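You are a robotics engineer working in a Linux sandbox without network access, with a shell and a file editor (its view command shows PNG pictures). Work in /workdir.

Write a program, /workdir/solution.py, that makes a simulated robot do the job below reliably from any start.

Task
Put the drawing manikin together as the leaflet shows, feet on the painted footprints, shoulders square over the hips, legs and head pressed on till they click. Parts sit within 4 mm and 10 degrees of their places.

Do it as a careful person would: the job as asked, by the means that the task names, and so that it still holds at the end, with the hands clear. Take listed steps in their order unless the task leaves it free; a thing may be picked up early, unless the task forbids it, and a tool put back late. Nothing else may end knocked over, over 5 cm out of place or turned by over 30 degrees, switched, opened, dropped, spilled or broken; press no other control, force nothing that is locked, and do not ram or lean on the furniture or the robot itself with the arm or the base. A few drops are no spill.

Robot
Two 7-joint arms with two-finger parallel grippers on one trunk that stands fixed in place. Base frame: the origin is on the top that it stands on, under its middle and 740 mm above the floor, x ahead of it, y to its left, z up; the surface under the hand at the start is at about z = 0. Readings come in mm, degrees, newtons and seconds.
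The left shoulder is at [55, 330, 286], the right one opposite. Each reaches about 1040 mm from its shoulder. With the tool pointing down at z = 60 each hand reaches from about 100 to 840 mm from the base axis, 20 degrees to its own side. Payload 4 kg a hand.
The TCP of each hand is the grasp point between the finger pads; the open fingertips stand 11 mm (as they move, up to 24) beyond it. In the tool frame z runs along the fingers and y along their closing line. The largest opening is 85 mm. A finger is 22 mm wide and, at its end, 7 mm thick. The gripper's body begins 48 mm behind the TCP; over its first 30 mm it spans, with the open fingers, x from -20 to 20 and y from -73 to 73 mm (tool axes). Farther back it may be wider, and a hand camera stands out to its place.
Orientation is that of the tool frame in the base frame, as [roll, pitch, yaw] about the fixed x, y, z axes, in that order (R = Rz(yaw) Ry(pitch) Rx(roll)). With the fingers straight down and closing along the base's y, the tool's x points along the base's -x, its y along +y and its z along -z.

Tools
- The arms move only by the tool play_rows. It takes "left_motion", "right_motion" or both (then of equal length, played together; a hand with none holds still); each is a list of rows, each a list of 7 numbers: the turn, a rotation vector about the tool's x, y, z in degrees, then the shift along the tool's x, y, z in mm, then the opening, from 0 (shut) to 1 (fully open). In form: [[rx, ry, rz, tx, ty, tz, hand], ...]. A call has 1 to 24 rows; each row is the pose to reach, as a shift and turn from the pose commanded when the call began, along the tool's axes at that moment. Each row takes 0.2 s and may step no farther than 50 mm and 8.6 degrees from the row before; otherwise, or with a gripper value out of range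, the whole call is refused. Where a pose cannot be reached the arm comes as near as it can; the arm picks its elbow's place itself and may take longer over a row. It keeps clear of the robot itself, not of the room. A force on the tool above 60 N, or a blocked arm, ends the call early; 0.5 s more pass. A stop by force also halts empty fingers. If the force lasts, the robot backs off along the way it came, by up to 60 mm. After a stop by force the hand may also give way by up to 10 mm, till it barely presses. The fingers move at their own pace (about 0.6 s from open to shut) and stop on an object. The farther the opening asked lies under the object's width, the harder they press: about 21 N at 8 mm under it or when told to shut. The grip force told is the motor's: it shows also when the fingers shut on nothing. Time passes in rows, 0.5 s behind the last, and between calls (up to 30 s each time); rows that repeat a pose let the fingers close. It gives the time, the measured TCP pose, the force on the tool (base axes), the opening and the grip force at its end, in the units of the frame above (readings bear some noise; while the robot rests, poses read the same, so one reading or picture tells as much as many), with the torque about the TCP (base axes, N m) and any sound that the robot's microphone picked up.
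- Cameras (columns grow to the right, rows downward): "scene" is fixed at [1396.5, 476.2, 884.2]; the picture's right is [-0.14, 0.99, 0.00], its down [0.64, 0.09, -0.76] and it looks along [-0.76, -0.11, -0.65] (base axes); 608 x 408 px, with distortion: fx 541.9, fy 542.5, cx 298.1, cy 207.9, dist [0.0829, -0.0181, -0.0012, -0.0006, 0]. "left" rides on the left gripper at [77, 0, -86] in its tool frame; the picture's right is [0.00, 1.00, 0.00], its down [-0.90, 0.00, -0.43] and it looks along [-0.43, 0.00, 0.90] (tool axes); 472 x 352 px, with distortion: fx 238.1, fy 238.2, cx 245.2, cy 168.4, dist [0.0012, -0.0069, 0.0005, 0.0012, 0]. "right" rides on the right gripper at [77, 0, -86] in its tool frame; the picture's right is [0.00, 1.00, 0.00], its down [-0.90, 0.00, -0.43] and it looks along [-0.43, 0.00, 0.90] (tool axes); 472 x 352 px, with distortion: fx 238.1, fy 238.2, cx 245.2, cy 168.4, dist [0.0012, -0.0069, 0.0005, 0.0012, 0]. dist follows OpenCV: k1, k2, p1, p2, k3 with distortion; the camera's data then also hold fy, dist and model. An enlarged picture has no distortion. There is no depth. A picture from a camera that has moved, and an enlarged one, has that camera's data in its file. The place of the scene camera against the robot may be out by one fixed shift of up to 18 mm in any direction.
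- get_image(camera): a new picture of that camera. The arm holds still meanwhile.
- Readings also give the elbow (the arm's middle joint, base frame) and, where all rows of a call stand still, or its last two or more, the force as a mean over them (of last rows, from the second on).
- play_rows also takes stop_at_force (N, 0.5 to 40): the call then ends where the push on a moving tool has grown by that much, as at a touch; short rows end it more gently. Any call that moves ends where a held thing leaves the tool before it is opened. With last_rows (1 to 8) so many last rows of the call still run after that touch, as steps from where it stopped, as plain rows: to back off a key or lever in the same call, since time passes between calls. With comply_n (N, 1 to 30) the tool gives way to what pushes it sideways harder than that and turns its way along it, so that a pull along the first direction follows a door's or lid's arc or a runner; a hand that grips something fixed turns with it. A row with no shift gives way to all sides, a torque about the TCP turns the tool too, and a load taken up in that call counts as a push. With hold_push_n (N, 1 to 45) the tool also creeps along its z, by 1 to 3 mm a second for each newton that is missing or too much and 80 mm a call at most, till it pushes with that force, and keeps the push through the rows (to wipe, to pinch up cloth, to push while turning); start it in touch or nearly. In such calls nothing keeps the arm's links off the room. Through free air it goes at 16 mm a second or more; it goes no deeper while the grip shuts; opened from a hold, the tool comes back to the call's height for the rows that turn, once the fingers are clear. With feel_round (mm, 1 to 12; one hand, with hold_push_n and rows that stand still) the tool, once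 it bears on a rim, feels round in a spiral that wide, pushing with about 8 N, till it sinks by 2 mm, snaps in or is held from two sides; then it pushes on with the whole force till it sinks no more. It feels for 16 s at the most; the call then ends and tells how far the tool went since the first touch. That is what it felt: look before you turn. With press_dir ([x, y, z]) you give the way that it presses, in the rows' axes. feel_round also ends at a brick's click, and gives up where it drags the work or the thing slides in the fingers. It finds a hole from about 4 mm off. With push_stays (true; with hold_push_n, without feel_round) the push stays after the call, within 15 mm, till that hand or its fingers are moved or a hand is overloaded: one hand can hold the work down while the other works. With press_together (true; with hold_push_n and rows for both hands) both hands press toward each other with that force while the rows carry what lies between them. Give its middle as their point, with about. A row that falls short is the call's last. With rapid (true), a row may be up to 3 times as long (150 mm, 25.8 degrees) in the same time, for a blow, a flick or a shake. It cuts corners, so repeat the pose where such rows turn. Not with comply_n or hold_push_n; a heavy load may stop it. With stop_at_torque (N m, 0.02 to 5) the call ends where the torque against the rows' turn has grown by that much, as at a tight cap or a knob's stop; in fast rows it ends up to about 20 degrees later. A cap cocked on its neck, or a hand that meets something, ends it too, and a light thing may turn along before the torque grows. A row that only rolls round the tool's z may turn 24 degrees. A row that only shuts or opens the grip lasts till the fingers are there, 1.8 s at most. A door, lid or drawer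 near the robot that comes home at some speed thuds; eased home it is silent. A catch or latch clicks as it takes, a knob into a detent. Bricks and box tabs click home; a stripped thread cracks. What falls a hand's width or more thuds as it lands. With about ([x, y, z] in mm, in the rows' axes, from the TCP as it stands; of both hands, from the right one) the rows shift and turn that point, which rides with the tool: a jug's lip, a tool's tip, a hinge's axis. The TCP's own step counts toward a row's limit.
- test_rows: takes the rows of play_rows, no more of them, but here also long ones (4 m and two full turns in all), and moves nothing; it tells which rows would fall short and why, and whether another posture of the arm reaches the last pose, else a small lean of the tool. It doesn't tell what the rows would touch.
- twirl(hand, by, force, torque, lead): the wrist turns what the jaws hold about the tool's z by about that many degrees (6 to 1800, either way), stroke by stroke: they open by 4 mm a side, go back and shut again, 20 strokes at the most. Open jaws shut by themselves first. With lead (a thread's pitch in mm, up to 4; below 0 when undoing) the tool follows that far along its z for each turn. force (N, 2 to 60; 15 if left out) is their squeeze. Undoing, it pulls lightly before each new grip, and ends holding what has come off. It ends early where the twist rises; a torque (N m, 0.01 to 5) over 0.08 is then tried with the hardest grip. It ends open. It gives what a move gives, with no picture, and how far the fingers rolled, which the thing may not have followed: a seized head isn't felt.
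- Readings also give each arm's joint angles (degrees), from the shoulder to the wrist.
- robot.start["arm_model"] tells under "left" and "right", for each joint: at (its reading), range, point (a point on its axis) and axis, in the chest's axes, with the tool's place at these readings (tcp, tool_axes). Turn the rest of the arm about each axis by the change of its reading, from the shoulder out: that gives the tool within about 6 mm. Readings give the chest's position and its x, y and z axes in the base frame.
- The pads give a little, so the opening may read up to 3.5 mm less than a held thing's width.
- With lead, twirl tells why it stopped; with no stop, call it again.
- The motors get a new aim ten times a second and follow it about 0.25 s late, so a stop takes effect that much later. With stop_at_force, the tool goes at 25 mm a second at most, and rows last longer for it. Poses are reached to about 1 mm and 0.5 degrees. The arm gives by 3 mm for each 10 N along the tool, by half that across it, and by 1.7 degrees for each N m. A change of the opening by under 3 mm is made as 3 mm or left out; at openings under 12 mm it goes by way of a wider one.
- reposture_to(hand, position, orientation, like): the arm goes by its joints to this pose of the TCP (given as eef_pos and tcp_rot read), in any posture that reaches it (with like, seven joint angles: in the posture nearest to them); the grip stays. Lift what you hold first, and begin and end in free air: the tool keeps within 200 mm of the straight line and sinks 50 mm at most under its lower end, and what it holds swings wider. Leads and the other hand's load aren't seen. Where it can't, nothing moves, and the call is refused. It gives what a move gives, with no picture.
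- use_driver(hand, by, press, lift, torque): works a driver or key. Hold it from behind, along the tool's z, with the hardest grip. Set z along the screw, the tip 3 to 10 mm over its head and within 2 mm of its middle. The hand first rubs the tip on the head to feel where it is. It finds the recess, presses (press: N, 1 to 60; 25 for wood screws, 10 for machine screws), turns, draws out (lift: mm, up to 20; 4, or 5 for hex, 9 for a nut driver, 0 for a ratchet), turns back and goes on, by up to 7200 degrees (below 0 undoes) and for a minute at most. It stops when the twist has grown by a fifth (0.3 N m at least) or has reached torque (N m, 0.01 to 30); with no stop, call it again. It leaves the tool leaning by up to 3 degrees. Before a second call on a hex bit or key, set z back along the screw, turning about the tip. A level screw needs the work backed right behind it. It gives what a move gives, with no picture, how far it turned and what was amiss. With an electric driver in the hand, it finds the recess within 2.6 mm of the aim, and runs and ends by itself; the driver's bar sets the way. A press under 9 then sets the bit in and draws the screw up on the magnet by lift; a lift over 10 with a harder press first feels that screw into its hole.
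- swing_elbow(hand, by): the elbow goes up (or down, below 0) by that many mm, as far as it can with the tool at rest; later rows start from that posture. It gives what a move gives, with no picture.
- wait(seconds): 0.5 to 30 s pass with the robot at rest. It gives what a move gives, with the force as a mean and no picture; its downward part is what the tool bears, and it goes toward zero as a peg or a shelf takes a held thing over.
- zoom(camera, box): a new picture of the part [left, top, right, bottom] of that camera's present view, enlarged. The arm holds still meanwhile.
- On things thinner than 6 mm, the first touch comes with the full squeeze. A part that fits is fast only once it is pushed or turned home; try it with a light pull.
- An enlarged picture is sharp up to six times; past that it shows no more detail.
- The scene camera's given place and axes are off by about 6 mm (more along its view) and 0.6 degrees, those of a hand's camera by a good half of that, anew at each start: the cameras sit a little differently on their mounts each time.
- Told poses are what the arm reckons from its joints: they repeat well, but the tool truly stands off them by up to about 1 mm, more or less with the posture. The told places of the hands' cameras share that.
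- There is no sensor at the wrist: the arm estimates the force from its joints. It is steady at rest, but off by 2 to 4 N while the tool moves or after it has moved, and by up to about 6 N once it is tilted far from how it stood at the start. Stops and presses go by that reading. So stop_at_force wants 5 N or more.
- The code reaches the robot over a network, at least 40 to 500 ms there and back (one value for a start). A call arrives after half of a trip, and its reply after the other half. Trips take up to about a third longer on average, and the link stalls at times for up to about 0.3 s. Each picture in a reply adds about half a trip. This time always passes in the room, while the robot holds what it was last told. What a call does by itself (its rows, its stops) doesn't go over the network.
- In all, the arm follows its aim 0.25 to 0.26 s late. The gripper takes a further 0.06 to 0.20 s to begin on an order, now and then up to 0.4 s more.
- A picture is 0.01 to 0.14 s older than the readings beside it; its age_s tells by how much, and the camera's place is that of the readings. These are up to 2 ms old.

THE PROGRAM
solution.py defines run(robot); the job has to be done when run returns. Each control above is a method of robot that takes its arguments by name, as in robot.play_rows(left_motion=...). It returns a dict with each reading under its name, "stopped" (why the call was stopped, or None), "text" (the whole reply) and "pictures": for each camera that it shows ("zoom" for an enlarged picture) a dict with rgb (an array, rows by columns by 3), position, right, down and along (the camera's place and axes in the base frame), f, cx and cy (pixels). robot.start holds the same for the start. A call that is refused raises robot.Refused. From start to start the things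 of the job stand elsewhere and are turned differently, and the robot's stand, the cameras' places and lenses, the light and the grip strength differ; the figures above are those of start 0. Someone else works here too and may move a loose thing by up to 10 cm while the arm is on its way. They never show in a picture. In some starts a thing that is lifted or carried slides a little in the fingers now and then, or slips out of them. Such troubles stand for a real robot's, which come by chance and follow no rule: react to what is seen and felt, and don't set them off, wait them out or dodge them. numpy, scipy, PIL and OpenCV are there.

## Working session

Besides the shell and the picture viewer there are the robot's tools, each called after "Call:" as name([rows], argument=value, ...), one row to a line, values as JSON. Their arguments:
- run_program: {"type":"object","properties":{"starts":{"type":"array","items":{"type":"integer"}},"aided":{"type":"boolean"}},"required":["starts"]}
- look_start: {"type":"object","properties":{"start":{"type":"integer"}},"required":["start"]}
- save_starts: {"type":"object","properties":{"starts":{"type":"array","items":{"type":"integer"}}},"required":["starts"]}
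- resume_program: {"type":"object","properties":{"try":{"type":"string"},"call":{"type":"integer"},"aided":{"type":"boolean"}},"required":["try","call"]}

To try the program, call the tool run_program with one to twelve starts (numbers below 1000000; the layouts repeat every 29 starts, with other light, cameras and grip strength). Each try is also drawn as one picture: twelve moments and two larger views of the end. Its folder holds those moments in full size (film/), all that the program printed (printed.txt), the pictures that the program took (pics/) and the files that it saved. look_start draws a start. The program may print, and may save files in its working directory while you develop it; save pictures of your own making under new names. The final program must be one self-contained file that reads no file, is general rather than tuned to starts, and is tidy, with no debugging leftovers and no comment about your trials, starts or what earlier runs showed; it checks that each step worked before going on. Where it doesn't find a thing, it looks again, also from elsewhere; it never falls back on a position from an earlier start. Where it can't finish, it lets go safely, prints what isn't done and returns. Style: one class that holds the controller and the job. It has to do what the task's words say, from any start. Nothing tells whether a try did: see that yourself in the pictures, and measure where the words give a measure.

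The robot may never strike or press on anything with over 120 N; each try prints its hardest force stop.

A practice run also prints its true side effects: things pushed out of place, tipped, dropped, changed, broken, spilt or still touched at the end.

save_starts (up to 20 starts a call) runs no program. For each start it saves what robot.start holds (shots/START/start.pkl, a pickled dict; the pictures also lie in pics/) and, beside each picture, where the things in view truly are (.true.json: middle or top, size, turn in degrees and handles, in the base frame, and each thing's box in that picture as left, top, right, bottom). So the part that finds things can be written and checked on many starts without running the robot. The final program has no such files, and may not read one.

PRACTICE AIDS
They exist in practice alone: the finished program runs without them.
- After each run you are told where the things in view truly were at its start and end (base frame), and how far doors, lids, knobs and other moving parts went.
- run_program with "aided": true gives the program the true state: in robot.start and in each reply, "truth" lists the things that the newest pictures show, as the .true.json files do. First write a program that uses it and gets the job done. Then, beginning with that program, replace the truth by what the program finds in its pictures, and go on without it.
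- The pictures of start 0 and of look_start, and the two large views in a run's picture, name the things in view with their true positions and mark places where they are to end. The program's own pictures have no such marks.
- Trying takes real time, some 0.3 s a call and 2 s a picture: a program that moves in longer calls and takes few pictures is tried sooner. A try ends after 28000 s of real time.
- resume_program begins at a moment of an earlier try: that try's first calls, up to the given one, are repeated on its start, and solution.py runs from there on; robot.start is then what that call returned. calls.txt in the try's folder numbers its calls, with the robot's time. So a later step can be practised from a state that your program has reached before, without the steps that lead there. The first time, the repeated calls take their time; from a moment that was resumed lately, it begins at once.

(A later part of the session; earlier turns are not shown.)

```bash
cd /workdir; cat src/40_look.py
```

```text
    # ------------------------------------------------------------ looking

    def look(self, hand, points=None, margin=0.0):
        """A view from a hand's camera, enlarged to some points with so many mm round them."""
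        whole = self.robot.start["pictures"][hand]
        size = np.array(whole["rgb"].shape[1::-1], float)
        low, high = np.zeros(2), size
        if points is not None:
            local = apply(inverse(self.tool(hand) @ self.mount[hand]), np.reshape(points, (-1, 3)))
            scale = whole["f"] / np.maximum(local[:, 2:], 30)
            pixels = local[:, :2] * scale + (whole["cx"], whole["cy"])
            low = np.clip((pixels - margin * scale).min(0), 0, size - 30)
            high = np.clip((pixels + margin * scale).max(0), low + 30, size)
        picture = self.call("zoom", camera=hand, box=[*low.tolist(), *high.tolist()])["pictures"]["zoom"]
        view = read_view(picture, self.tool(hand) @ self.mount[hand])
        view.hiders = [(shape(self.width(h)), self.tool(h), 1.5) for h in HANDS for shape in (finger_pads, finger_links)]
        view.load = [] if self.held is None else [(SHAPES[self.held.kind], self.held.place, 1.5)]
        return view

    def look_at(self, hand, things, margin):
        return self.look(hand, joined(things).points, margin)

    def amid(self, views, things, grow=1.5):
        """The views, with all else that is known to be there, grown by so much, hiding these things."""
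        others = [(SHAPES[t.kind], t.place, 6.0 if t.kind == "leaflet" else grow) for t in self.loose + self.figure
                  if t.kind != "stud" and not any(t is s for s in things)]
        carried = any(t is self.held for t in things)
        return [changed(view, hiders=view.hiders + others + ([] if carried else view.load)) for view in views]

    def measure(self, views, things, pivot, doubt, reach=4.0, enough=0.8, grow=1.5):
        """The motion that brings things from where they are thought to be to where the views show them.

        Also tells the share of their outline that agrees with the views then."""
        return best_fit(self.amid(views, things, grow), joined(things), pivot, doubt, reach, enough)

    def calibrate(self, hand):
        """Finds where the hand's camera sits, from the finger pads that it sees."""
        width, tool = self.width(hand), self.tool(hand)
        views = [self.look(hand, apply(tool, (0, side * (width / 2 + 5), fingertip(width) - 15)), 30) for side in (-1, 1)]
        views = [changed(view, camera=CAMERA_MOUNT, hiders=[(finger_links(width), np.eye(4), 1.0)]) for view in views]
        pads = finger_pads(width)
        for start in [shift(x, y) for x in (-4, 0, 4) for y in (-4, 0, 4)]:
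            place = fit(views, pads, CAMERA_MOUNT, (4, 4, 4, 0.01, 0.01, 0.01), 5, start)
            share = np.mean([agreement([view], pads, place) for view in views])
            if share > self.mount_share[hand]:
                self.mount[hand], self.mount_share[hand] = inverse(place) @ CAMERA_MOUNT, share

    def face(self, hand, target, distance):
        """Brings a hand's camera to where it sees a point from above. Tells whether it got there."""
        aim = apply(CAMERA_MOUNT, (0, -0.1 * distance, distance))
        goals = [pose(target) @ turn("z", yaw) @ turn("y", 180 + lean) @ pose(-aim)
                 for yaw in range(0, 360, 30) for lean in (0, -18, 18)]
        return self.visit_nearest(hand, goals, opening=MAX_OPENING)

    # ------------------------------------------------------------ finding the parts

    def ground(self, points):
        """The height of table, board or plinth under some points."""
        on_board = (np.abs(apply(inverse(self.board), points)[..., :2]) < (380, 150)).all(-1)
        on_plinth = np.linalg.norm((points - self.figure[0].place[:3, 3])[..., :2], axis=-1) < 60
        return np.where(on_plinth, 30.0, 10.0 * on_board)

    def wood_in(self, hand, view):
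        """The maps of the wood in a view that no known thing accounts for."""
        fixtures = [(SHAPES[t.kind], t.place, 3.0) for t in self.figure + self.loose if t.kind in ("plinth", "rack")]
        view = self.amid([changed(view, hiders=view.hiders + fixtures)], [])[0]
        return wood_maps(view, self.board, self.grey[hand])

    def refine(self, view, small, maps, guess, enough=0.0):
        """A part fitted to a view from a guess, with the merit of that fit; most parts are to be found upright."""
        body, place = SHAPES[guess.kind], guess.place
        standing = abs(place[2, 2]) > 0.999
        if standing:
            place = shift(z=self.ground(place[:3, 3]) - apply(place, body.points)[:, 2].min()) @ place
        thing, pivot = SimpleNamespace(kind=guess.kind, place=place), pose(apply(place, body.centre))
        doubt = (2.3, 2.3, 0.8, *[0.2 if standing else 5] * 2, 5)
        moved, thing.share = self.measure([view], [thing], pivot, doubt, enough=enough)
        thing.place = moved @ place
        _, covered, size = slide(small, maps, body, thing.place, 0)
        seen = ((silhouette(small, body, thing.place) % 3 > 0) & maps.any(2)).sum()
        thing.upright = thing.kind == "stud" or is_upright(thing.kind, thing.place)
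        thing.merit = min(covered / max(maps.sum(2).clip(0).sum(), 1), 1) + thing.share + 0.1 * thing.upright
        thing.sound = thing.share > 0.75 or (thing.share > 0.4 and covered > 0.5 * seen and seen > 0.3 * size)
        return thing

    def likely_poses(self, kind, spot):
        """The ways in which a part may rest at a spot, each with its centre over the origin."""
        poses, body = list(rest_poses(kind)), SHAPES[kind]
        local = apply(inverse(self.board), spot)[:2]
        beyond = np.abs(local) - (380, 150)
        if abs(beyond.max()) < 30 and kind not in ("leg", "arm"):
            outward = self.board[:3, :2] @ (np.sign(local) * (beyond == beyond.max()))
            for angle in (18, 34):
                lean = pose(axes=Rotation.from_rotvec(angle * np.cross(UP, outward), degrees=True).as_matrix())
                leaning = [lean @ rest for rest in rest_poses(kind) if is_upright(kind, rest)]
                poses += [shift(*-apply(p, body.centre)[:2], -apply(p, body.points)[:, 2].min()) @ p for p in leaning]
        return poses

    def guesses(self, small, maps, patch):
        """The kinds and poses of the missing parts whose outlines cover a patch of wood best."""
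        found, reach = [], int(np.sqrt(patch.mask.sum())) + 8
        for kind in [kind for kind in PARTS if kind in self.sought()]:
            for rest in self.likely_poses(kind, patch.middle):
                height = apply(rest, SHAPES[kind].centre)[2]
                floor = self.ground(on_level(small, patch.pixel, height + 10))
                place = pose(on_level(small, patch.pixel, height + floor) - height * UP) @ rest
                place, covered, _ = slide(small, maps, SHAPES[kind], place, reach)
                found.append((covered * (1.1 if is_upright(kind, place) else 1), kind, place))
        found.sort(key=lambda entry: -entry[0])
        best = []
        for covered, kind, place in found[:150]:
            if len(best) < 9 and covered > 0.6 * found[0][0] and all(
                    kind != other or difference(kind, place, pose_) > (17 if kind != "leg" else 32) for other, pose_ in best):
                best.append((kind, place))
        for kind, place in best:
            body = SHAPES[kind]
            for step in (5, 2):
                pivot = pose(apply(place, body.centre))
                turns = [pivot @ turn("z", yaw) @ inverse(pivot) @ place for yaw in (0, -step, step)]
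                place = max((slide(small, maps, body, each, 6) for each in turns), key=lambda slid: slid[1])[0]
            yield SimpleNamespace(kind=kind, place=self.let_down(small, body, place))
            if np.ptp(self.ground(apply(place, body.points))) > 0 and kind in ("leg", "arm"):
                yield SimpleNamespace(kind=kind, place=settled(body, place, self.ground))

    def let_down(self, view, body, place):
        """A body's pose, moved along the line of sight till it touches the ground."""
        for _ in range(3):
            points, centre = apply(place, body.points), apply(place, body.centre)
            height = centre[2] - 0.9 * (points[:, 2] - self.ground(points)).min()
            place = pose(on_level(view, project(view, centre)[0], height) - centre) @ place
        return place

    def identify(self, hand, view, spot, presumed=None):
        """What a view shows at a spot, where some known part may be presumed.

        Tells the part, or None, and whether there is any wood at all."""
        small = shrunk(view, min(1.2 * project(view, spot)[1] / view.f, 1.0))
        maps, pixel = self.wood_in(hand, small), project(small, spot)[0]
        patch = min(wood_patches(small, maps), default=None,
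                    key=lambda patch: cdist([pixel[::-1]], np.argwhere(patch.mask)).min())
        guesses = [presumed] if presumed else []
        if patch is not None:
            maps = np.where(cv2.dilate(patch.mask.astype(np.uint8), disc(3))[..., None], maps, np.minimum(maps, 0))
            if patch.area < 90:
                guesses.append(SimpleNamespace(kind="stud", place=pose(on_level(small, patch.pixel, 15) - 5 * UP)))
        found = [self.refine(view, small, maps, guess, 0.7) for guess in guesses]
        if patch is not None and patch.area > 60 and not any(t.upright and t.merit > 1.62 for t in found):
            found += [self.refine(view, small, maps, guess) for guess in self.guesses(small, maps, patch)]
            found.sort(key=lambda thing: -thing.merit)
            found += [self.refine(view, small, maps, thing, 0.75) for thing in found[:2]]
        return max((thing for thing in found if thing.sound), key=lambda thing: thing.merit, default=None), patch is not None

    def missing(self):
        """The kinds of the parts that the figure still lacks, in their order."""
        left = list(ORDER)
        for thing in self.figure[1:]:
            left.remove(thing.kind)
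        return left

    def sought(self):
        """The kinds of the parts that may be lying about."""
        return self.missing() + ([self.unchecked.kind] if self.unchecked else [])

    def forget(self, thing):
        self.loose = [t for t in self.loose if t is not thing]

    def recheck(self, hand, thing, strict):
        """Looks whether a known part is still where it was. Unless strict, a poor view doesn't overrule a good one."""
        self.forget(thing)
        points = apply(thing.place, SHAPES[thing.kind].points)
        found, wood = self.identify(hand, self.look(hand, points, 22), points.mean(0), thing)
        if wood and not strict and (found is None or found.merit < min(thing.merit, SURE)):
            found = thing
        elif found is not None and found.kind == thing.kind:
            place = min((found.place @ same for same in symmetries(thing.kind)), key=lambda p: turning(p, thing.place))
            thing.place, thing.merit, found = place, found.merit, thing
        self.loose += [found] if found else []

    def check_rack(self, hand, whole):
        """Looks for arms in those slots of the rack in which none is known."""
        for slot in RACK_SLOTS:
            arm = SimpleNamespace(kind="arm", place=self.board @ slot)
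            vacant = all(apart(t.place, arm.place)[0] > 15 for t in self.loose)
            if vacant and in_sight(whole, joined([arm]).points).all():
                moved, share = self.measure([self.look_at(hand, [arm], 15)], [arm], arm.place, (2.3, 2.3, 1, 2, 2, 3))
                if share > 0.4:
                    self.loose.append(changed(arm, place=moved @ arm.place, merit=2))

    def take_grey(self, hand, whole):
        """Notes the tint that the grey board has in a hand's camera."""
        bare = board_top(whole, self.board) & uncovered(self.amid([whole], [])[0]) & (whole.image.max(2) < 245)
        if bare.sum() > 6000:
            self.grey[hand] = np.median(tints(whole.image[bare]), 0)

    def scan(self, hand, target=None):
        """Brings what is known of the parts in a hand's sight up to date, or of those round one part only."""
        whole = self.look(hand)
        if target is None and len(self.overviews) < 7:
            self.overviews.append(whole)
            self.find_leaflet()
        self.take_grey(hand, whole)
        if target is None and not self.has_found(["arm"]):
            self.check_rack(hand, whole)

        def wanted(point):
            return target is None or np.linalg.norm((point - target.place[:3, 3])[:2]) < 150

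        for thing in [t for t in self.loose if t.kind in PARTS and not is_hanging(t) and wanted(t.place[:3, 3])]:
            if thing is target or in_sight(self.amid([whole], [thing])[0], joined([thing]).points).mean() > 0.9:
                self.recheck(hand, thing, thing is target)
        tried = []
        for _ in range(20):
            patches = [patch for patch in wood_patches(whole, self.wood_in(hand, whole))
                       if wanted(patch.middle) and patch.area > (0 if target else 60)
                       and not any((mask & patch.mask).sum() > 0.7 * (mask | patch.mask).sum() for mask in tried)]
            if not patches:
                break
            tried.append(patches[0].mask)
            found, _ = self.identify(hand, self.look(hand, patches[0].corners, 25), patches[0].middle)
            self.loose += [found] if found else []

    # ------------------------------------------------------------ the workplace

    def fixtures(self):
        """The things that go with the board."""
        return self.figure + [t for t in self.loose if t.kind == "rack" or is_hanging(t)]

    def place_board(self, board):
        for thing in self.fixtures():
            thing.place = board @ inverse(self.board) @ thing.place
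        self.board = board

    def locate_board(self, hand):
        """Sets the board's place right from a hand's camera. Tells whether the board shows there."""
        whole = self.look(hand)
        board, share = best_stand([whole], board_pairs(8), self.board, (50, 50, 7), (5, 5, 1))
        if share < 0.2:
            return False
        self.place_board(board)
        views = [whole] + [self.look_at(hand, [t], 20) for t in self.fixtures()
                           if t.kind not in PARTS and in_sight(whole, joined([t]).points).mean() > 0.5]
        things = [SimpleNamespace(kind="board", place=board)] + self.fixtures()
        moved, _ = self.measure(views, things, board, (3, 3, 0.5, 0.05, 0.05, 1), 8, 0.0)
        self.place_board(level(moved @ board))
        return True

    def look_at_scene(self):
        height, width = self.robot.start["pictures"]["scene"]["rgb"].shape[:2]
        picture = self.call("zoom", camera="scene", box=[0, 0, width, height])["pictures"]["zoom"]
        axes = np.column_stack([picture[name] for name in ("right", "down", "along")])
        return read_view(picture, squared(pose(picture["position"], axes)))

    def find_workplace(self):
        """Finds the board, roughly from where the cameras are and then closely with the hand that is farther off."""
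        scene, views = self.look_at_scene(), [self.look(hand) for hand in HANDS]
        rough, _ = best_stand([shrunk(view, 0.5) for view in [scene] + views], board_pairs(20), shift(440),
                              (440, 800, 180), (20, 20, 4))
        rough, _ = best_stand([scene], board_pairs(8), rough, (40, 40, 6), (5, 5, 1))
        self.place_board(rough)
        self.near, self.far = sorted(HANDS, key=lambda hand: np.linalg.norm(self.arms[hand].shoulder - rough[:3, 3]))
        end = np.sign(apply(inverse(rough), self.arms[self.far].shoulder)[0])
        for x in (170, 260, 80):
            if self.face(self.far, apply(rough, (end * x, 0, 10)), 400):
                self.calibrate(self.far)
                if self.locate_board(self.far):
                    scene.camera = self.board @ inverse(rough) @ scene.camera
                    self.overviews = [scene] + views
                    return
        raise RuntimeError("the work board is not to be seen")

    def find_leaflet(self):
        """Finds the leaflet behind the board in all the wide views taken so far."""
        place, _ = best_stand(self.overviews, leaflet_pairs(10), self.board @ shift(y=230), (300, 70, 21), (10, 10, 3))
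        place, _ = best_stand(self.overviews, leaflet_pairs(5), place, (12, 12, 3), (3, 3, 1))
        self.loose = [t for t in self.loose if t.kind != "leaflet"] + [SimpleNamespace(kind="leaflet", place=place)]
```

```bash
cd /workdir; cat src/50_job.py
```

```text
    # ------------------------------------------------------------ where a part may go

    def support(self, kind):
        """The parts of the figure that show where the seats of a kind are."""
        return [t for t in self.figure if t.kind in PARTS[kind].rests_on]

    def seat_pose(self, kind, seat):
        carrier = self.support(kind)[0]
        return carrier.place @ inverse(carrier.seat) @ seat

    def free_seats(self, kind):
        return [seat for seat in PARTS[kind].seats if not any(t.seat is seat for t in self.figure)]

    def seat_goals(self, kind):
        """The poses in which the next part of a kind may be left on the figure."""
        goals = []
        for seat in self.free_seats(kind):
            place = self.seat_pose(kind, seat)
            aside = 12 * unit((place @ inverse(seat))[:2, :2] @ seat[:2, 3])
            goals += [SimpleNamespace(place=place @ shift(z=drop) @ same, seat=seat, entry=PARTS[kind].entry - drop,
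                                      aside=aside, drawback=8 * drop)
                      for drop in PARTS[kind].drops for same in symmetries(kind)]
        return goals

    def resting_goals(self, thing):
        """Poses in which a part may be set down on the board, upright if it can stand, to be taken anew."""
        body, hand = SHAPES[thing.kind], self.near
        grid = apply(self.board, [(x, y, 10) for x in range(-300, 301, 20) for y in range(-100, 101, 20)])
        blocks = [b for t in self.loose + self.figure if t is not thing for b in body_blocks(SHAPES[t.kind], t.place)]
        room = gaps(grid[:, None] + 10 * UP, np.zeros(1), blocks + self.robot_blocks(hand), 110).min(1)
        merit = room - 0.15 * np.abs(np.linalg.norm((grid - self.arms[hand].shoulder)[:, :2], axis=1) - 460)
        axes = pose(axes=thing.rest[:3, :3])
        rests = [(axes, 150)] + [(np.eye(4), 0)] * (thing.kind != "arm")
        goals = []
        for _ in range(4):
            i = merit.argmax()
            for rest, drawback in rests:
                points, centre = apply(rest, body.points), apply(rest, body.centre)
                if np.linalg.norm((points - centre)[:, :2], axis=1).max() + 8 < room[i]:
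                    goals += [SimpleNamespace(
                        place=pose(grid[i]) @ turn("z", yaw) @ shift(*-centre[:2], -points[:, 2].min()) @ rest, seat=None,
                        entry=2, aside=(0, 0), drawback=drawback + (110 - merit[i]) / 2) for yaw in range(0, 360, 30)]
            merit[np.linalg.norm(grid - grid[i], axis=1) < 110] = -1e3
        return goals

    # ------------------------------------------------------------ choosing a grip

    @staticmethod
    def pick_stops(grip):
        """The tool's poses before, at and after taking a part."""
        return [grip @ shift(z=-70), grip, shift(z=35) @ grip]

    @staticmethod
    def put_stops(goal, hold):
        """The tool's poses before, just above, at and after setting a part down."""
        tool = goal.place @ inverse(hold)
        above = shift(z=goal.entry + 4) @ tool
        return [shift(*goal.aside, 22) @ above, above, tool, tool @ shift(z=-55)]

    def usable_grips(self, thing, blocks):
        """The grips of a part for which the hand has room."""
        grips, own = grips_of(thing), body_blocks(SHAPES[thing.kind], thing.place)
        picks = np.array([thing.place @ grip.tool for grip in grips]).reshape(-1, 4, 4)
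        usable, widths = within_reach(self.arms[self.near], picks), np.array([grip.width for grip in grips])
        for width in set(widths[usable]):
            some = usable & (widths == width)
            usable[some] = ((hand_gap(picks[some], jaws(width, PICK_PLAY), blocks) > 1.2)
                            & (hand_gap(picks[some], hand_spheres(width + PICK_PLAY), own) > 1))
        return [grip for grip, good in zip(grips, usable) if good]

    def misgivings(self, tools):
        """A cost for tool poses that are like those of failed attempts."""
        return sum(60 * ((np.linalg.norm(tools[..., :3, 3] - aim[:3, 3], axis=-1) < 25) & (turning(tools, aim) < 25))
                   for aim in self.failed_aims)

    def pairings(self, thing, goals, blocks):
        """Grips and goals at which the hand has room, with their costs, cheapest first."""
        grips = self.usable_grips(thing, blocks)
        if not grips or not goals:
            return
        tools, widths = np.array([grip.tool for grip in grips]), np.array([grip.width for grip in grips])
        picks, puts = thing.place @ tools, np.array([goal.place for goal in goals])[None] @ tools[:, None]
        costs = np.array([grip.drawback for grip in grips]) + tilt(picks) + turning(self.tool(self.near), picks) / 10
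        costs = costs[:, None] + 1.3 * tilt(puts) + turning(picks[:, None], puts) / 10 + [goal.drawback for goal in goals]
        costs += self.misgivings(picks[:, None]) + self.misgivings(puts)
        order = np.argsort(costs, None)
        order = order[((tilt(puts) < 93) & within_reach(self.arms[self.near], puts)).ravel()[order]]
        for first in range(0, min(len(order), 60000), 1500):
            i, j = np.unravel_index(order[first:first + 1500], costs.shape)
            free = np.zeros(len(i), bool)
            for width in set(widths[i]):
                some = widths[i] == width
                free[some] = hand_gap(puts[i[some], j[some]], jaws(width, PUT_PLAY), blocks) > 0.8
            yield from ((costs[a, b], grips[a], goals[b]) for a, b in zip(i[free], j[free]))

    def entries(self, stops, blocks, spheres):
        """The postures at the first of some poses from which rows lead through the rest."""
        hand = self.near
        joints = postures(self.arms[hand], stops[0]) if hand_gap(np.array(stops), spheres, blocks).min() > 0.3 else []
        return joints[self.path_test(hand, stops, blocks, spheres)(joints)] if len(joints) else []

    def choose_grip(self, thing, goals):
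        """The grip that serves best to take a part to one of some goals, or None."""
        blocks, now, known = self.obstacles(self.near, but=thing), self.joints(self.near)[None] * JOINT_COSTS, {}

        def weighted_entries(stops, spheres):
            key = np.round(stops[1], 1).tobytes()
            if key not in known:
                known[key] = np.reshape(self.entries(stops, blocks, spheres), (-1, 7)) * JOINT_COSTS
            return known[key]

        best, tried = None, 0
        for cost, grip, goal in self.pairings(thing, goals, blocks):
            if len(known) > 900 or (best is not None and (cost >= best.cost or tried > 60)):
                break
            first = weighted_entries(self.pick_stops(thing.place @ grip.tool), jaws(grip.width, PICK_PLAY))
            then = len(first) and weighted_entries(self.put_stops(goal, inverse(grip.tool)), jaws(grip.width, PUT_PLAY))
            if len(first) and len(then):
                cost += (cdist(first, now, "chebyshev") + cdist(first, then, "chebyshev")).min()
                cost += 40 / min(len(first), len(then))
                tried += 1
                if best is None or cost < best.cost:
                    best = changed(grip, cost=cost)
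        return best

    def choose_goal(self, goals):
        """The goal to which the held part can best be taken, or None."""
        hand, best, least = self.near, None, np.inf
        blocks, spheres = self.obstacles(hand), jaws(self.width(hand), PUT_PLAY)
        for goal in goals:
            stops = self.put_stops(goal, self.held.hold)
            cost = 1.3 * tilt(stops[0]) + goal.drawback + self.misgivings(stops[2])
            joints = self.entries(stops, blocks, spheres) if cost < least and tilt(stops[0]) < 105 else []
            if len(joints):
                cost += np.abs((joints - self.joints(hand)) * JOINT_COSTS).max(1).min() + 40 / len(joints)
                if cost < least:
                    best, least = goal, cost
        return best

    def choose_part(self, things):
        """One of some like parts with a grip for it: for its seat if there is one, else for setting it down anew.

        A part that lies goes first, while the figure leaves more room for a slanted hand."""
        for thing in things:
            thing.rest = thing.place
        things = sorted(things, key=lambda thing: is_upright(thing.kind, thing.place))
        for goals_of in (lambda thing: self.seat_goals(thing.kind), self.resting_goals):
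            for thing in things:
                grip = self.choose_grip(thing, goals_of(thing))
                if grip is not None:
                    return thing, grip
        raise RuntimeError(f"the hand has no room to take the {things[0].kind}")

    # ------------------------------------------------------------ taking a part

    def confirm(self, views, thing):
        """Sets a resting thing's place right from views of it."""
        pivot = pose(apply(thing.place, SHAPES[thing.kind].centre))
        upright = abs(thing.place[2, 2]) > 0.99 and thing.kind != "arm"
        doubt = (2.3, 2.3, 0.8, 0.2, 0.2, 5) if upright else (2.3, 2.3, 1.2, 3, 3, 4)
        moved, share = self.measure(views, [thing], pivot, doubt, 5)
        if share < (0.3 if is_hanging(thing) else 0.42):
            self.forget(thing)
            self.last_seen = [thing.place[:3, 3]]
            raise RuntimeError(f"the {thing.kind} is not where it was")
        thing.place = moved @ thing.place

    def way_in(self, thing, grip):
        """The stops for taking a part, and the test that a posture at the first one has to pass."""
        stops = self.pick_stops(thing.place @ grip.tool)
        self.aim = stops[1]
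        return stops, self.path_test(self.near, stops, self.obstacles(self.near, but=thing), jaws(grip.width, PICK_PLAY))

    def close_on(self, thing, grip, views):
        """Brings the fingers round a part, after one more look at it, and shuts them."""
        hand, opening = self.near, grip.width + PICK_PLAY
        stops, passable = self.way_in(thing, grip)
        if not self.visit(hand, stops[:1], lambda _: passable, opening):
            raise RuntimeError(f"the hand can't get at the {thing.kind}")
        self.confirm(views + [self.look_at(hand, [thing], 10)], thing)
        stops = self.pick_stops(thing.place @ grip.tool)
        path = between(self.tool(hand), stops[1] @ shift(z=-55), step=5)
        self.play(hand, path + between(path[-1], stops[1], step=5), stop_at_force=9)
        if apart(self.tool(hand), stops[1])[0] > 3:
            self.line(hand, stops[0], step=20)
            raise RuntimeError(f"the hand met something on its way to the {thing.kind}")
        self.set_grip(hand, 0)
        if not -5 < self.width(hand) - grip.width < 2.5:
            self.set_grip(hand, opening)
            self.line(hand, stops[0], step=20)
            raise RuntimeError(f"the fingers missed the {thing.kind}")

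    def take(self, things):
        """Takes one of some like parts and lifts it."""
        hand = self.near
        thing, grip = self.choose_part(things)
        stops, passable = self.way_in(thing, grip)
        self.stand_off(hand, stops[0], passable, grip.width + PICK_PLAY)
        self.scan(hand, thing)
        if not any(t is thing for t in self.loose):
            self.last_seen = [thing.place[:3, 3]]
            raise RuntimeError(f"the {thing.kind} is not where it was")
        view = self.look_at(hand, [thing], 10)
        self.confirm([view], thing)
        thing, grip = self.choose_part([thing])
        self.close_on(thing, grip, [view])
        hold = inverse(self.tool(hand)) @ thing.place
        thing.hand, thing.site, thing.hold = hand, grip.site, shift(y=-(hold @ grip.site)[1, 3]) @ hold
        self.forget(thing)
        self.held = thing
        self.line(hand, shift(z=35) @ self.tool(hand), step=8)

    def measure_hold(self, view):
        """Sets right how the held part sits in the fingers."""
        thing, tool = self.held, self.tool(self.near)
        pivot = pose((thing.place @ thing.site)[:3, 3], tool[:3, :3])
        for doubt, enough in (((3, 0.4, 1, 1, 4, 3), 0.6), ((5, 0.4, 4, 2, 12, 8), 0.45)):
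            moved, share = self.measure([view], [thing], pivot, doubt, 3)
            if share >= enough:
                thing.place = moved @ thing.place
                thing.hold = inverse(tool) @ thing.place
                return
        raise RuntimeError(f"can't tell how the {thing.kind} sits in the fingers")

    # ------------------------------------------------------------ putting a part down

    def seat_points(self, kind, seat):
        """The points of the figure that show best where a seat is."""
        points = joined(self.support(kind)).points
        return points[points[:, 2] > self.seat_pose(kind, seat)[2, 3] - 40]

    def move_figure(self, first, moved):
        """Notes a motion of a part of the figure, and of all that has been put on since."""
        for thing in self.figure[[t is first for t in self.figure].index(True):]:
            thing.place = moved @ thing.place

    def measure_seat(self, views, kind, seat):
        """Sets the figure's place right from views of the parts that carry a seat. Tells by what motion."""
        support = self.support(kind)
        moved, share = self.measure(views, support, self.seat_pose(kind, seat), (3, 3, 0.7, 0.3, 0.3, 3))
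        if share < 0.45:
            raise RuntimeError(f"the seat of the {kind} is not where it was")
        self.move_figure(support[0], moved)
        return moved

    def way_down(self, goal):
        """The stops for setting the held part down, and the test that a posture at the first one has to pass."""
        hand, stops = self.near, self.put_stops(goal, self.held.hold)
        self.aim = stops[2]
        return stops, self.path_test(hand, stops, self.obstacles(hand), jaws(self.width(hand), PUT_PLAY))

    def bring_over(self, goal):
        """Carries the held part to just over a goal, measuring both from two sides."""
        hand, thing, views = self.near, self.held, []
        stops, passable = self.way_down(goal)
        self.stand_off(hand, stops[0], passable)
        for there in (False, True):
            stops, passable = self.way_down(goal)
            if there and not self.visit(hand, stops[:1], lambda _: passable):
                raise RuntimeError(f"the {thing.kind} can't be brought to its place")
            self.measure_hold(self.look_at(hand, [thing], 10))
            if goal.seat is not None:
                views.append(self.look(hand, self.seat_points(thing.kind, goal.seat), 10))
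                goal.place = self.measure_seat(views, thing.kind, goal.seat) @ goal.place

    def press(self, force, rows, **options):
        """Presses straight down."""
        tool = self.tool(self.near)
        self.play(self.near, [tool] * rows, hold_push_n=force, press_dir=(-tool[2, :3]).tolist(), **options)

    def insert(self, goal):
        """Lowers the held part onto its seat, feeling for the way in if it has to, and presses it on if it clicks."""
        hand, thing, clicks = self.near, self.held, self.clicks
        stops = self.put_stops(goal, thing.hold)

        def short():
            return thing.place[2, 3] - goal.place[2, 3]

        self.play(hand, between(self.tool(hand), stops[1], step=5) + [stops[1]], stop_at_force=8)
        self.line(hand, shift(z=-1) @ stops[2], step=2, stop_at_force=7)
        if short() > goal.entry - 2.5:
            self.press(10, 2, feel_round=4)
        if short() > goal.entry - 2.5:
            self.line(hand, stops[0], step=10)
            raise RuntimeError(f"the {thing.kind} doesn't go onto its seat")
        for force in (22, 26, 32):
            if PARTS[thing.kind].clicks and self.clicks == clicks and short() > -4:
                self.press(force, 5)
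        thing.clicked, thing.pressed = self.clicks > clicks, False

    def let_go(self):
        """Opens the fingers a little and draws them back."""
        hand, self.held = self.near, None
        self.set_grip(hand, self.width(hand) + PUT_PLAY + 1)
        self.line(hand, self.tool(hand) @ shift(z=-55), step=15)

    def seat(self, goal):
        """Puts the held part on the figure."""
        thing = self.held
        self.bring_over(goal)
        self.insert(goal)
        thing.seat, thing.place = goal.seat, self.seat_pose(thing.kind, goal.seat)
        self.figure.append(thing)
        self.unchecked = thing
        self.let_go()

    def set_down(self):
        """Sets the held part down on a free spot of the board."""
        hand, thing = self.near, self.held
        goal = self.choose_goal(self.resting_goals(thing))
        if goal is not None:
            stops, passable = self.way_down(goal)
            if self.visit(hand, stops[:1], lambda _: passable):
                self.line(hand, shift(z=-3) @ stops[2], step=3, stop_at_force=6)
                thing.place = goal.place
                self.loose.append(thing)
                self.let_go()
                return
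        raise RuntimeError(f"there is no place to set the {thing.kind} down")
```

```bash
cd /workdir; cat src/60_main.py; cat dev/driver.py dev/exp.py dev/build.py dev/ed.py
```

```text
    # ------------------------------------------------------------ checking the figure

    def inspect(self, thing):
        """Measures how a part sits on the figure. Tells how far it is above its seat, or None if it isn't seen."""
        points = np.vstack([self.seat_points(thing.kind, thing.seat), joined([thing]).points])
        view = self.look(self.near, points, 10)
        try:
            self.measure_seat([view], thing.kind, thing.seat)
        except RuntimeError:
            return None
        seat = self.seat_pose(thing.kind, thing.seat)
        thing.place = seat
        moved, share = self.measure([view], [thing], seat, (0.4, 0.4, 4, 2, 2, 5), grow=0.3)
        if share < 0.4:
            return None
        off = inverse(seat) @ moved @ seat
        if PARTS[thing.kind].spins <= 2:
            thing.place = seat @ turn("z", heading(off))
        return off[2, 3]

    def inspect_all_round(self, thing):
        """As inspect, but from other sides too if need be."""
        rise, seat = self.inspect(thing), self.seat_pose(thing.kind, thing.seat)
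        for x, y in CIRCLE[::11] * 50:
            if rise is None and self.face(self.near, apply(seat, (x, y, 0)), 240):
                rise = self.inspect(thing)
        return rise

    def twist(self, thing):
        """By how much a part of the figure is turned against the one that carries it."""
        return wrap(heading(inverse(self.seat_pose(thing.kind, thing.seat)) @ thing.place), 180)

    def press_home(self, thing):
        """Presses on the top of a part with the shut fingers."""
        hand = self.near
        top = apply(thing.place, (0, 0, SHAPES[thing.kind].points[:, 2].max())) + fingertip(0) * UP
        blocks, spheres = self.obstacles(hand, but=thing), hand_spheres(0)
        goals = [pose(top + 22 * UP) @ turn("z", yaw) @ turn("x", 180) @ shift(y=3) for yaw in range(0, 360, 30)]
        if not self.visit_nearest(hand, goals, lambda goal: self.path_test(hand, [goal, goal @ shift(z=25)], blocks, spheres), 0):
            raise RuntimeError(f"the hand can't get at the top of the {thing.kind}")
        above, clicks = self.tool(hand), self.clicks
        self.line(hand, above @ shift(z=25), step=3, stop_at_force=7)
        self.press(32, 8)
        self.line(hand, above @ shift(z=-15), step=15)
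        thing.clicked, thing.pressed = self.clicks > clicks, True

    def adjust(self, thing, rise):
        """Grips a part of the figure, and turns and pushes it to where it belongs."""
        hand, seat = self.near, self.seat_pose(thing.kind, thing.seat)
        thing.place = shift(z=max(rise, 0)) @ thing.place
        grip = self.choose_grip(thing, [SimpleNamespace(place=seat, entry=rise, aside=(0, 0), drawback=0)])
        if grip is None:
            raise RuntimeError(f"the hand has no room to set the {thing.kind} right")
        self.close_on(thing, grip, [])
        moved = pose(thing.place[:3, 3]) @ turn("z", -self.twist(thing)) @ pose(-thing.place[:3, 3])
        self.play(hand, between(self.tool(hand), moved @ self.tool(hand), step_angle=3))
        self.move_figure(thing, moved)
        if rise > 2:
            self.press(12, 4)
        thing.place = seat
        self.let_go()

    def check(self, thing):
        """Makes sure that the part put on last sits right, and the chest with it."""
        for _ in range(4):
            rise = self.inspect_all_round(thing)
            if rise is None:
                self.search([thing.kind])
                if self.has_found([thing.kind]):
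                    self.figure, self.unchecked = self.figure[:-1], None
                    raise RuntimeError(f"the {thing.kind} has fallen off")
                print(f"The {thing.kind} doesn't show clearly on its seat, but it went on and lies nowhere else.")
                rise = 0.0
            askew = [t for t in self.figure[1:] if (t is thing or t.kind == "chest") and abs(self.twist(t)) > 5.5]
            if askew:
                self.adjust(askew[0], 0)
            elif PARTS[thing.kind].clicks and not thing.clicked and (rise > 3 or not thing.pressed):
                self.press_home(thing)
            elif rise > 3 and not thing.clicked:
                self.adjust(thing, rise)
            else:
                self.unchecked = None
                return
        raise RuntimeError(f"the {thing.kind} doesn't sit right")

    def has_dropped_on(self, kind):
        """Whether a part that was lost sits on its seat; if so, it counts as put on."""
        for seat in self.free_seats(kind):
            thing = SimpleNamespace(kind=kind, seat=seat, place=self.seat_pose(kind, seat), clicked=False, pressed=False)
            self.figure.append(thing)
            if self.inspect(thing) is not None:
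                self.unchecked = thing
                return True
            self.figure.pop()
        return False

    # ------------------------------------------------------------ the job

    def loose_parts(self, kind):
        """The loose parts of a kind; doubtful ones only where there are no others."""
        things = [t for t in self.loose if t.kind == kind]
        return [t for t in things if t.merit > SURE] or things

    def has_found(self, kinds):
        """Whether all loose parts of some kinds have been seen beyond doubt."""
        found = [t.kind for t in self.loose if t.kind in kinds and t.merit > SURE]
        return all(found.count(kind) >= self.sought().count(kind) for kind in kinds)

    def search(self, kinds):
        """Looks from one place after another till all parts of some kinds are found."""
        end = np.sign(apply(inverse(self.board), self.arms[self.near].shoulder)[0])
        spots = [spot * (1, 1, 0) for spot in self.last_seen] + list(apply(self.board, STATIONS * (end, 1, 1)))
        self.last_seen = []
        for spot in spots:
            if not self.has_found(kinds) and self.face(self.near, spot, 400):
                self.scan(self.near)

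    def survey(self):
        """Finds the board and the parts, and moves the farther arm out of the way."""
        self.find_workplace()
        self.scan(self.far)
        shoulder = self.arms[self.far].shoulder
        rests = [shift(400, shoulder[1] + y, 330) @ turn("z", yaw) @ turn("x", 180)
                 for y in (0, -50, 50) for yaw in (90, 180, 270)]
        self.visit_nearest(self.far, rests)
        if not any(self.face(self.near, spot, 400) for spot in apply(self.board, STATIONS)):
            raise RuntimeError("the arm finds no way to the board")
        self.calibrate(self.near)
        self.locate_board(self.near)
        self.scan(self.near)
        self.search(PARTS)

    def fetch(self, kind):
        """Finds and takes the next part of a kind, unless it turns out to be on its seat."""
        if not self.has_found([kind]):
            seat = self.seat_pose(kind, self.free_seats(kind)[0])
            if self.face(self.near, seat[:3, 3], 240) and self.has_dropped_on(kind):
                return
            self.search([kind])
        if not self.loose_parts(kind):
            raise RuntimeError(f"no {kind} is to be found")
        self.take(self.loose_parts(kind))
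        self.held.attempts = 0

    def step(self):
        """Does what comes next."""
        if self.unchecked is not None:
            self.check(self.unchecked)
        elif self.held is None:
            self.fetch(self.missing()[0])
        else:
            self.held.attempts += 1
            goal = self.choose_goal(self.seat_goals(self.held.kind)) if self.held.attempts <= 3 else None
            if goal is None:
                self.set_down()
            else:
                self.seat(goal)

    def assemble(self):
        """Takes step after step, and tries again what fails, for as long as the figure keeps growing."""
        most, idle = 0, 0
        while self.missing() or self.unchecked is not None:
            idle += 1
            if len(self.figure) > most:
                most, idle, self.failed_aims = len(self.figure), 0, []
            if idle > 20:
                raise RuntimeError("too many attempts have failed")
            try:
                self.step()
            except RuntimeError as trouble:
                print(f"Trying again: {trouble}.")
                self.failed_aims.append(self.aim)

    def withdraw(self):
        """Lets go of what is still held and takes the hand away from the figure."""
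        hand = self.near
        if self.held is not None:
            try:
                self.set_down()
            except RuntimeError:
                self.line(hand, shift(z=-self.tool(hand)[2, 3]) @ self.tool(hand), step=5, stop_at_force=6)
                self.let_go()
        self.visit_nearest(hand, [self.figure[0].place @ shift(x, y, 330) @ turn("z", yaw) @ turn("x", 180)
                                  for x, y in CIRCLE[::4] * 170 for yaw in range(0, 360, 45)])

    def build(self):
        try:
            self.survey()
            self.assemble()
            print("The manikin is put together.")
        except RuntimeError as trouble:
            undone = [f"the {t.kind} set right" for t in [self.unchecked] if t] + [f"{kind} put on" for kind in self.missing()]
            print(f"Giving up: {trouble}. Not done: {', '.join(undone)}.")
        if self.overviews:
            self.withdraw()


def run(robot):
    ManikinBuilder(robot).build()
import sys; sys.path.insert(0,'/workdir/dev')
import exp
from exp import *
def run(robot):
    out=sys.stdout;f=open('detail.txt','w',buffering=1)
    class Tee:
        def write(s,t):
            f.write(t)
            if t.startswith(('Trying','Giving','The ')): out.write(t[:110]+'\n')
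        def flush(s): pass
    sys.stdout=Tee()
    b=Logged(robot)
    try: b.build()
    except Exception: traceback.print_exc(file=f);raise
    finally:
        b.save();sys.stdout=out;print('clock',b.readings['clock'])
"""truth-aided development subclass with logging"""
import pickle,time,glob,sys,traceback
for f in sorted(glob.glob('/workdir/src/*.py')): 
    pass
SRC=''.join(open(f).read() for f in sorted(glob.glob('/workdir/src/*.py')))
open('/tmp/built_%d.py'%__import__('os').getpid(),'w').write(SRC)
exec(compile(SRC,'/tmp/built_%d.py'%__import__('os').getpid(),'exec'))
np.set_printoptions(precision=1,suppress=True,linewidth=170)
def down(p,yaw,tilt=0): return pose(p)@turn('z',yaw)@turn('y',tilt)@turn('x',180)
def kind_of(t): return t['name'].split()[-1]
def true_pose(t):
    k=kind_of(t);P=pose([*t['centre'][:2],t['foot_top_z'][0]])@turn('z',t['yaw'])
    if k=='leg': P=P@shift(0,9.9,0)
    if k=='arm': P=pose([*t['centre'][:2],135.3])@turn('z',t['yaw'])@shift(-11.4,0,0)@turn('y',3)
    if k=='leaflet': P=P@shift(0,-96.5,0)
    return P
class Logged(ManikinBuilder):
    quiet=False
    def __init__(s,robot):
        super().__init__(robot);s.log=[];s.t0=time.time()
    def call(s,name,**k):
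        r=super().call(name,**k)
        if name=='zoom': s.pic=dict(r['pictures']['zoom']);s.pic['truth']=r.get('truth');return r
        h=k.get('hand') or ('left' if 'left_motion' in k else 'right')
        if 'clock' in r and not s.quiet:
            opt={a:b for a,b in k.items() if not a.endswith('motion') and a not in('hand','position','orientation','like','press_dir')}
            print(f"{r['clock']:6.1f}",name[:4],h[0],len(k.get(h+'_motion',[])),opt or '',s.tool(h)[:3,3],'q',np.round(s.joints(h)).astype(int),'F',np.array(r[h+'_contact_force']),'w',s.width(h),r.get(h+'_gripper_force'),[l for l in r['text'].split('\n') if not l.startswith(('left_','right_','chest','clock')) and 'joints allow' not in l] or '')
        return r
    def look(s,hand,*a,**k):
        v=super().look(hand,*a,**k);p=s.pic
        p.update(tag=sys._getframe(1).f_code.co_name,hand=hand,tool={h:s.tool(h) for h in HANDS},joints={h:s.joints(h) for h in HANDS},width={h:s.width(h) for h in HANDS},mount=s.mount[hand],grey=s.grey.get(hand),board=s.board,
                 things=[(t.kind,t.place.copy(),w) for w,l in(('loose',s.loose),('figure',s.figure),('held',[s.held] if s.held else [])) for t in l],clock=s.readings['clock'])
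        s.log.append(p);return v
    def measure(s,views,things,pivot,doubt,*a,**k):
        m,share=super().measure(views,things,pivot,doubt,*a,**k);d=inverse(pivot)@m@pivot
        if not s.quiet and sys._getframe(1).f_code.co_name!='refine': print('       fit',sys._getframe(1).f_code.co_name,len(s.log)-1,[t.kind for t in things],d[:3,3],Rotation.from_matrix(d[:3,:3]).as_rotvec(degrees=True),round(share,2))
        return m,share
    def identify(s,hand,view,spot,known=None):
        t0=time.time();t,wood=super().identify(hand,view,spot,known);presumed=[known] if known else [];s.log[-1].update(spot=spot,presumed=[(p.kind,p.place.copy()) for p in presumed],missing=s.sought(),found=t and (t.kind,t.place.copy(),t.merit))
        print('       identify',len(s.log)-1,apply(inverse(s.board),spot).round(),[p.kind for p in presumed],'->',t and (t.kind,apply(inverse(s.board)@t.place,SHAPES[t.kind].centre),t.place[2,:3].round(2).tolist(),round(float(t.merit),2)),round(time.time()-t0,1));return t,wood
    def choose_grip(s,thing,goals):
        t0=time.time();g=super().choose_grip(thing,goals)
        print('===== grip',thing.kind,len(goals),g and ('cost',round(g.cost),'width',g.width,'at',g.tool[:3,3],'z',g.tool[:3,2],'y',g.tool[:3,1],'tilt',round(float(tilt(thing.place@g.tool)))),round(time.time()-t0,1));return g
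    def report(s):
        print('BOARD',s.board[:2,3],round(heading(s.board),1),'mounts',[((s.mount[h]-CAMERA_MOUNT)[:3,3],round(float(s.mount_share[h]),2)) for h in HANDS])
        for t in s.loose:
            P=SHAPES[t.kind].points;print('LOOSE',t.kind,apply(t.place,(P.min(0)+P.max(0))/2),'yaw',round(heading(t.place)),'tilt',round(float(np.degrees(np.arccos(np.clip(t.place[2,2],-1,1))))))
    def save(s): pickle.dump(s.log,open('log.pkl','wb'))
class X(Logged):
    def from_truth(s):
        T=s.robot.start['truth'];b=[t for t in T if kind_of(t)=='board'][0];s.board=pose([*b['centre'][:2],0])@turn('z',b['yaw'])
        s.loose=[SimpleNamespace(kind=kind_of(t),place=true_pose(t)) for t in T if kind_of(t) not in('board','plinth')]
        s.loose.append(SimpleNamespace(kind='rack',place=s.board@shift(250,80,10)))
        s.figure=[SimpleNamespace(kind='plinth',place=s.board@shift(0,30,10))]
        s.near,s.far=HANDS if s.board[1,3]>0 else HANDS[::-1]
import glob,sys
open(sys.argv[1] if len(sys.argv)>1 else '/workdir/solution.py','w').write(''.join(open(f).read() for f in sorted(glob.glob('/workdir/src/*.py'))))
def sub(f,a,b,new):
    f='/workdir/src/'+f;s=open(f).read();i=s.index(a);j=s.index(b,i) if b else len(s);open(f,'w').write(s[:i]+new+s[j:])
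def rep(f,a,b):
    f='/workdir/src/'+f;s=open(f).read();assert s.count(a)==1,(f,a,s.count(a));open(f,'w').write(s.replace(a,b))
```

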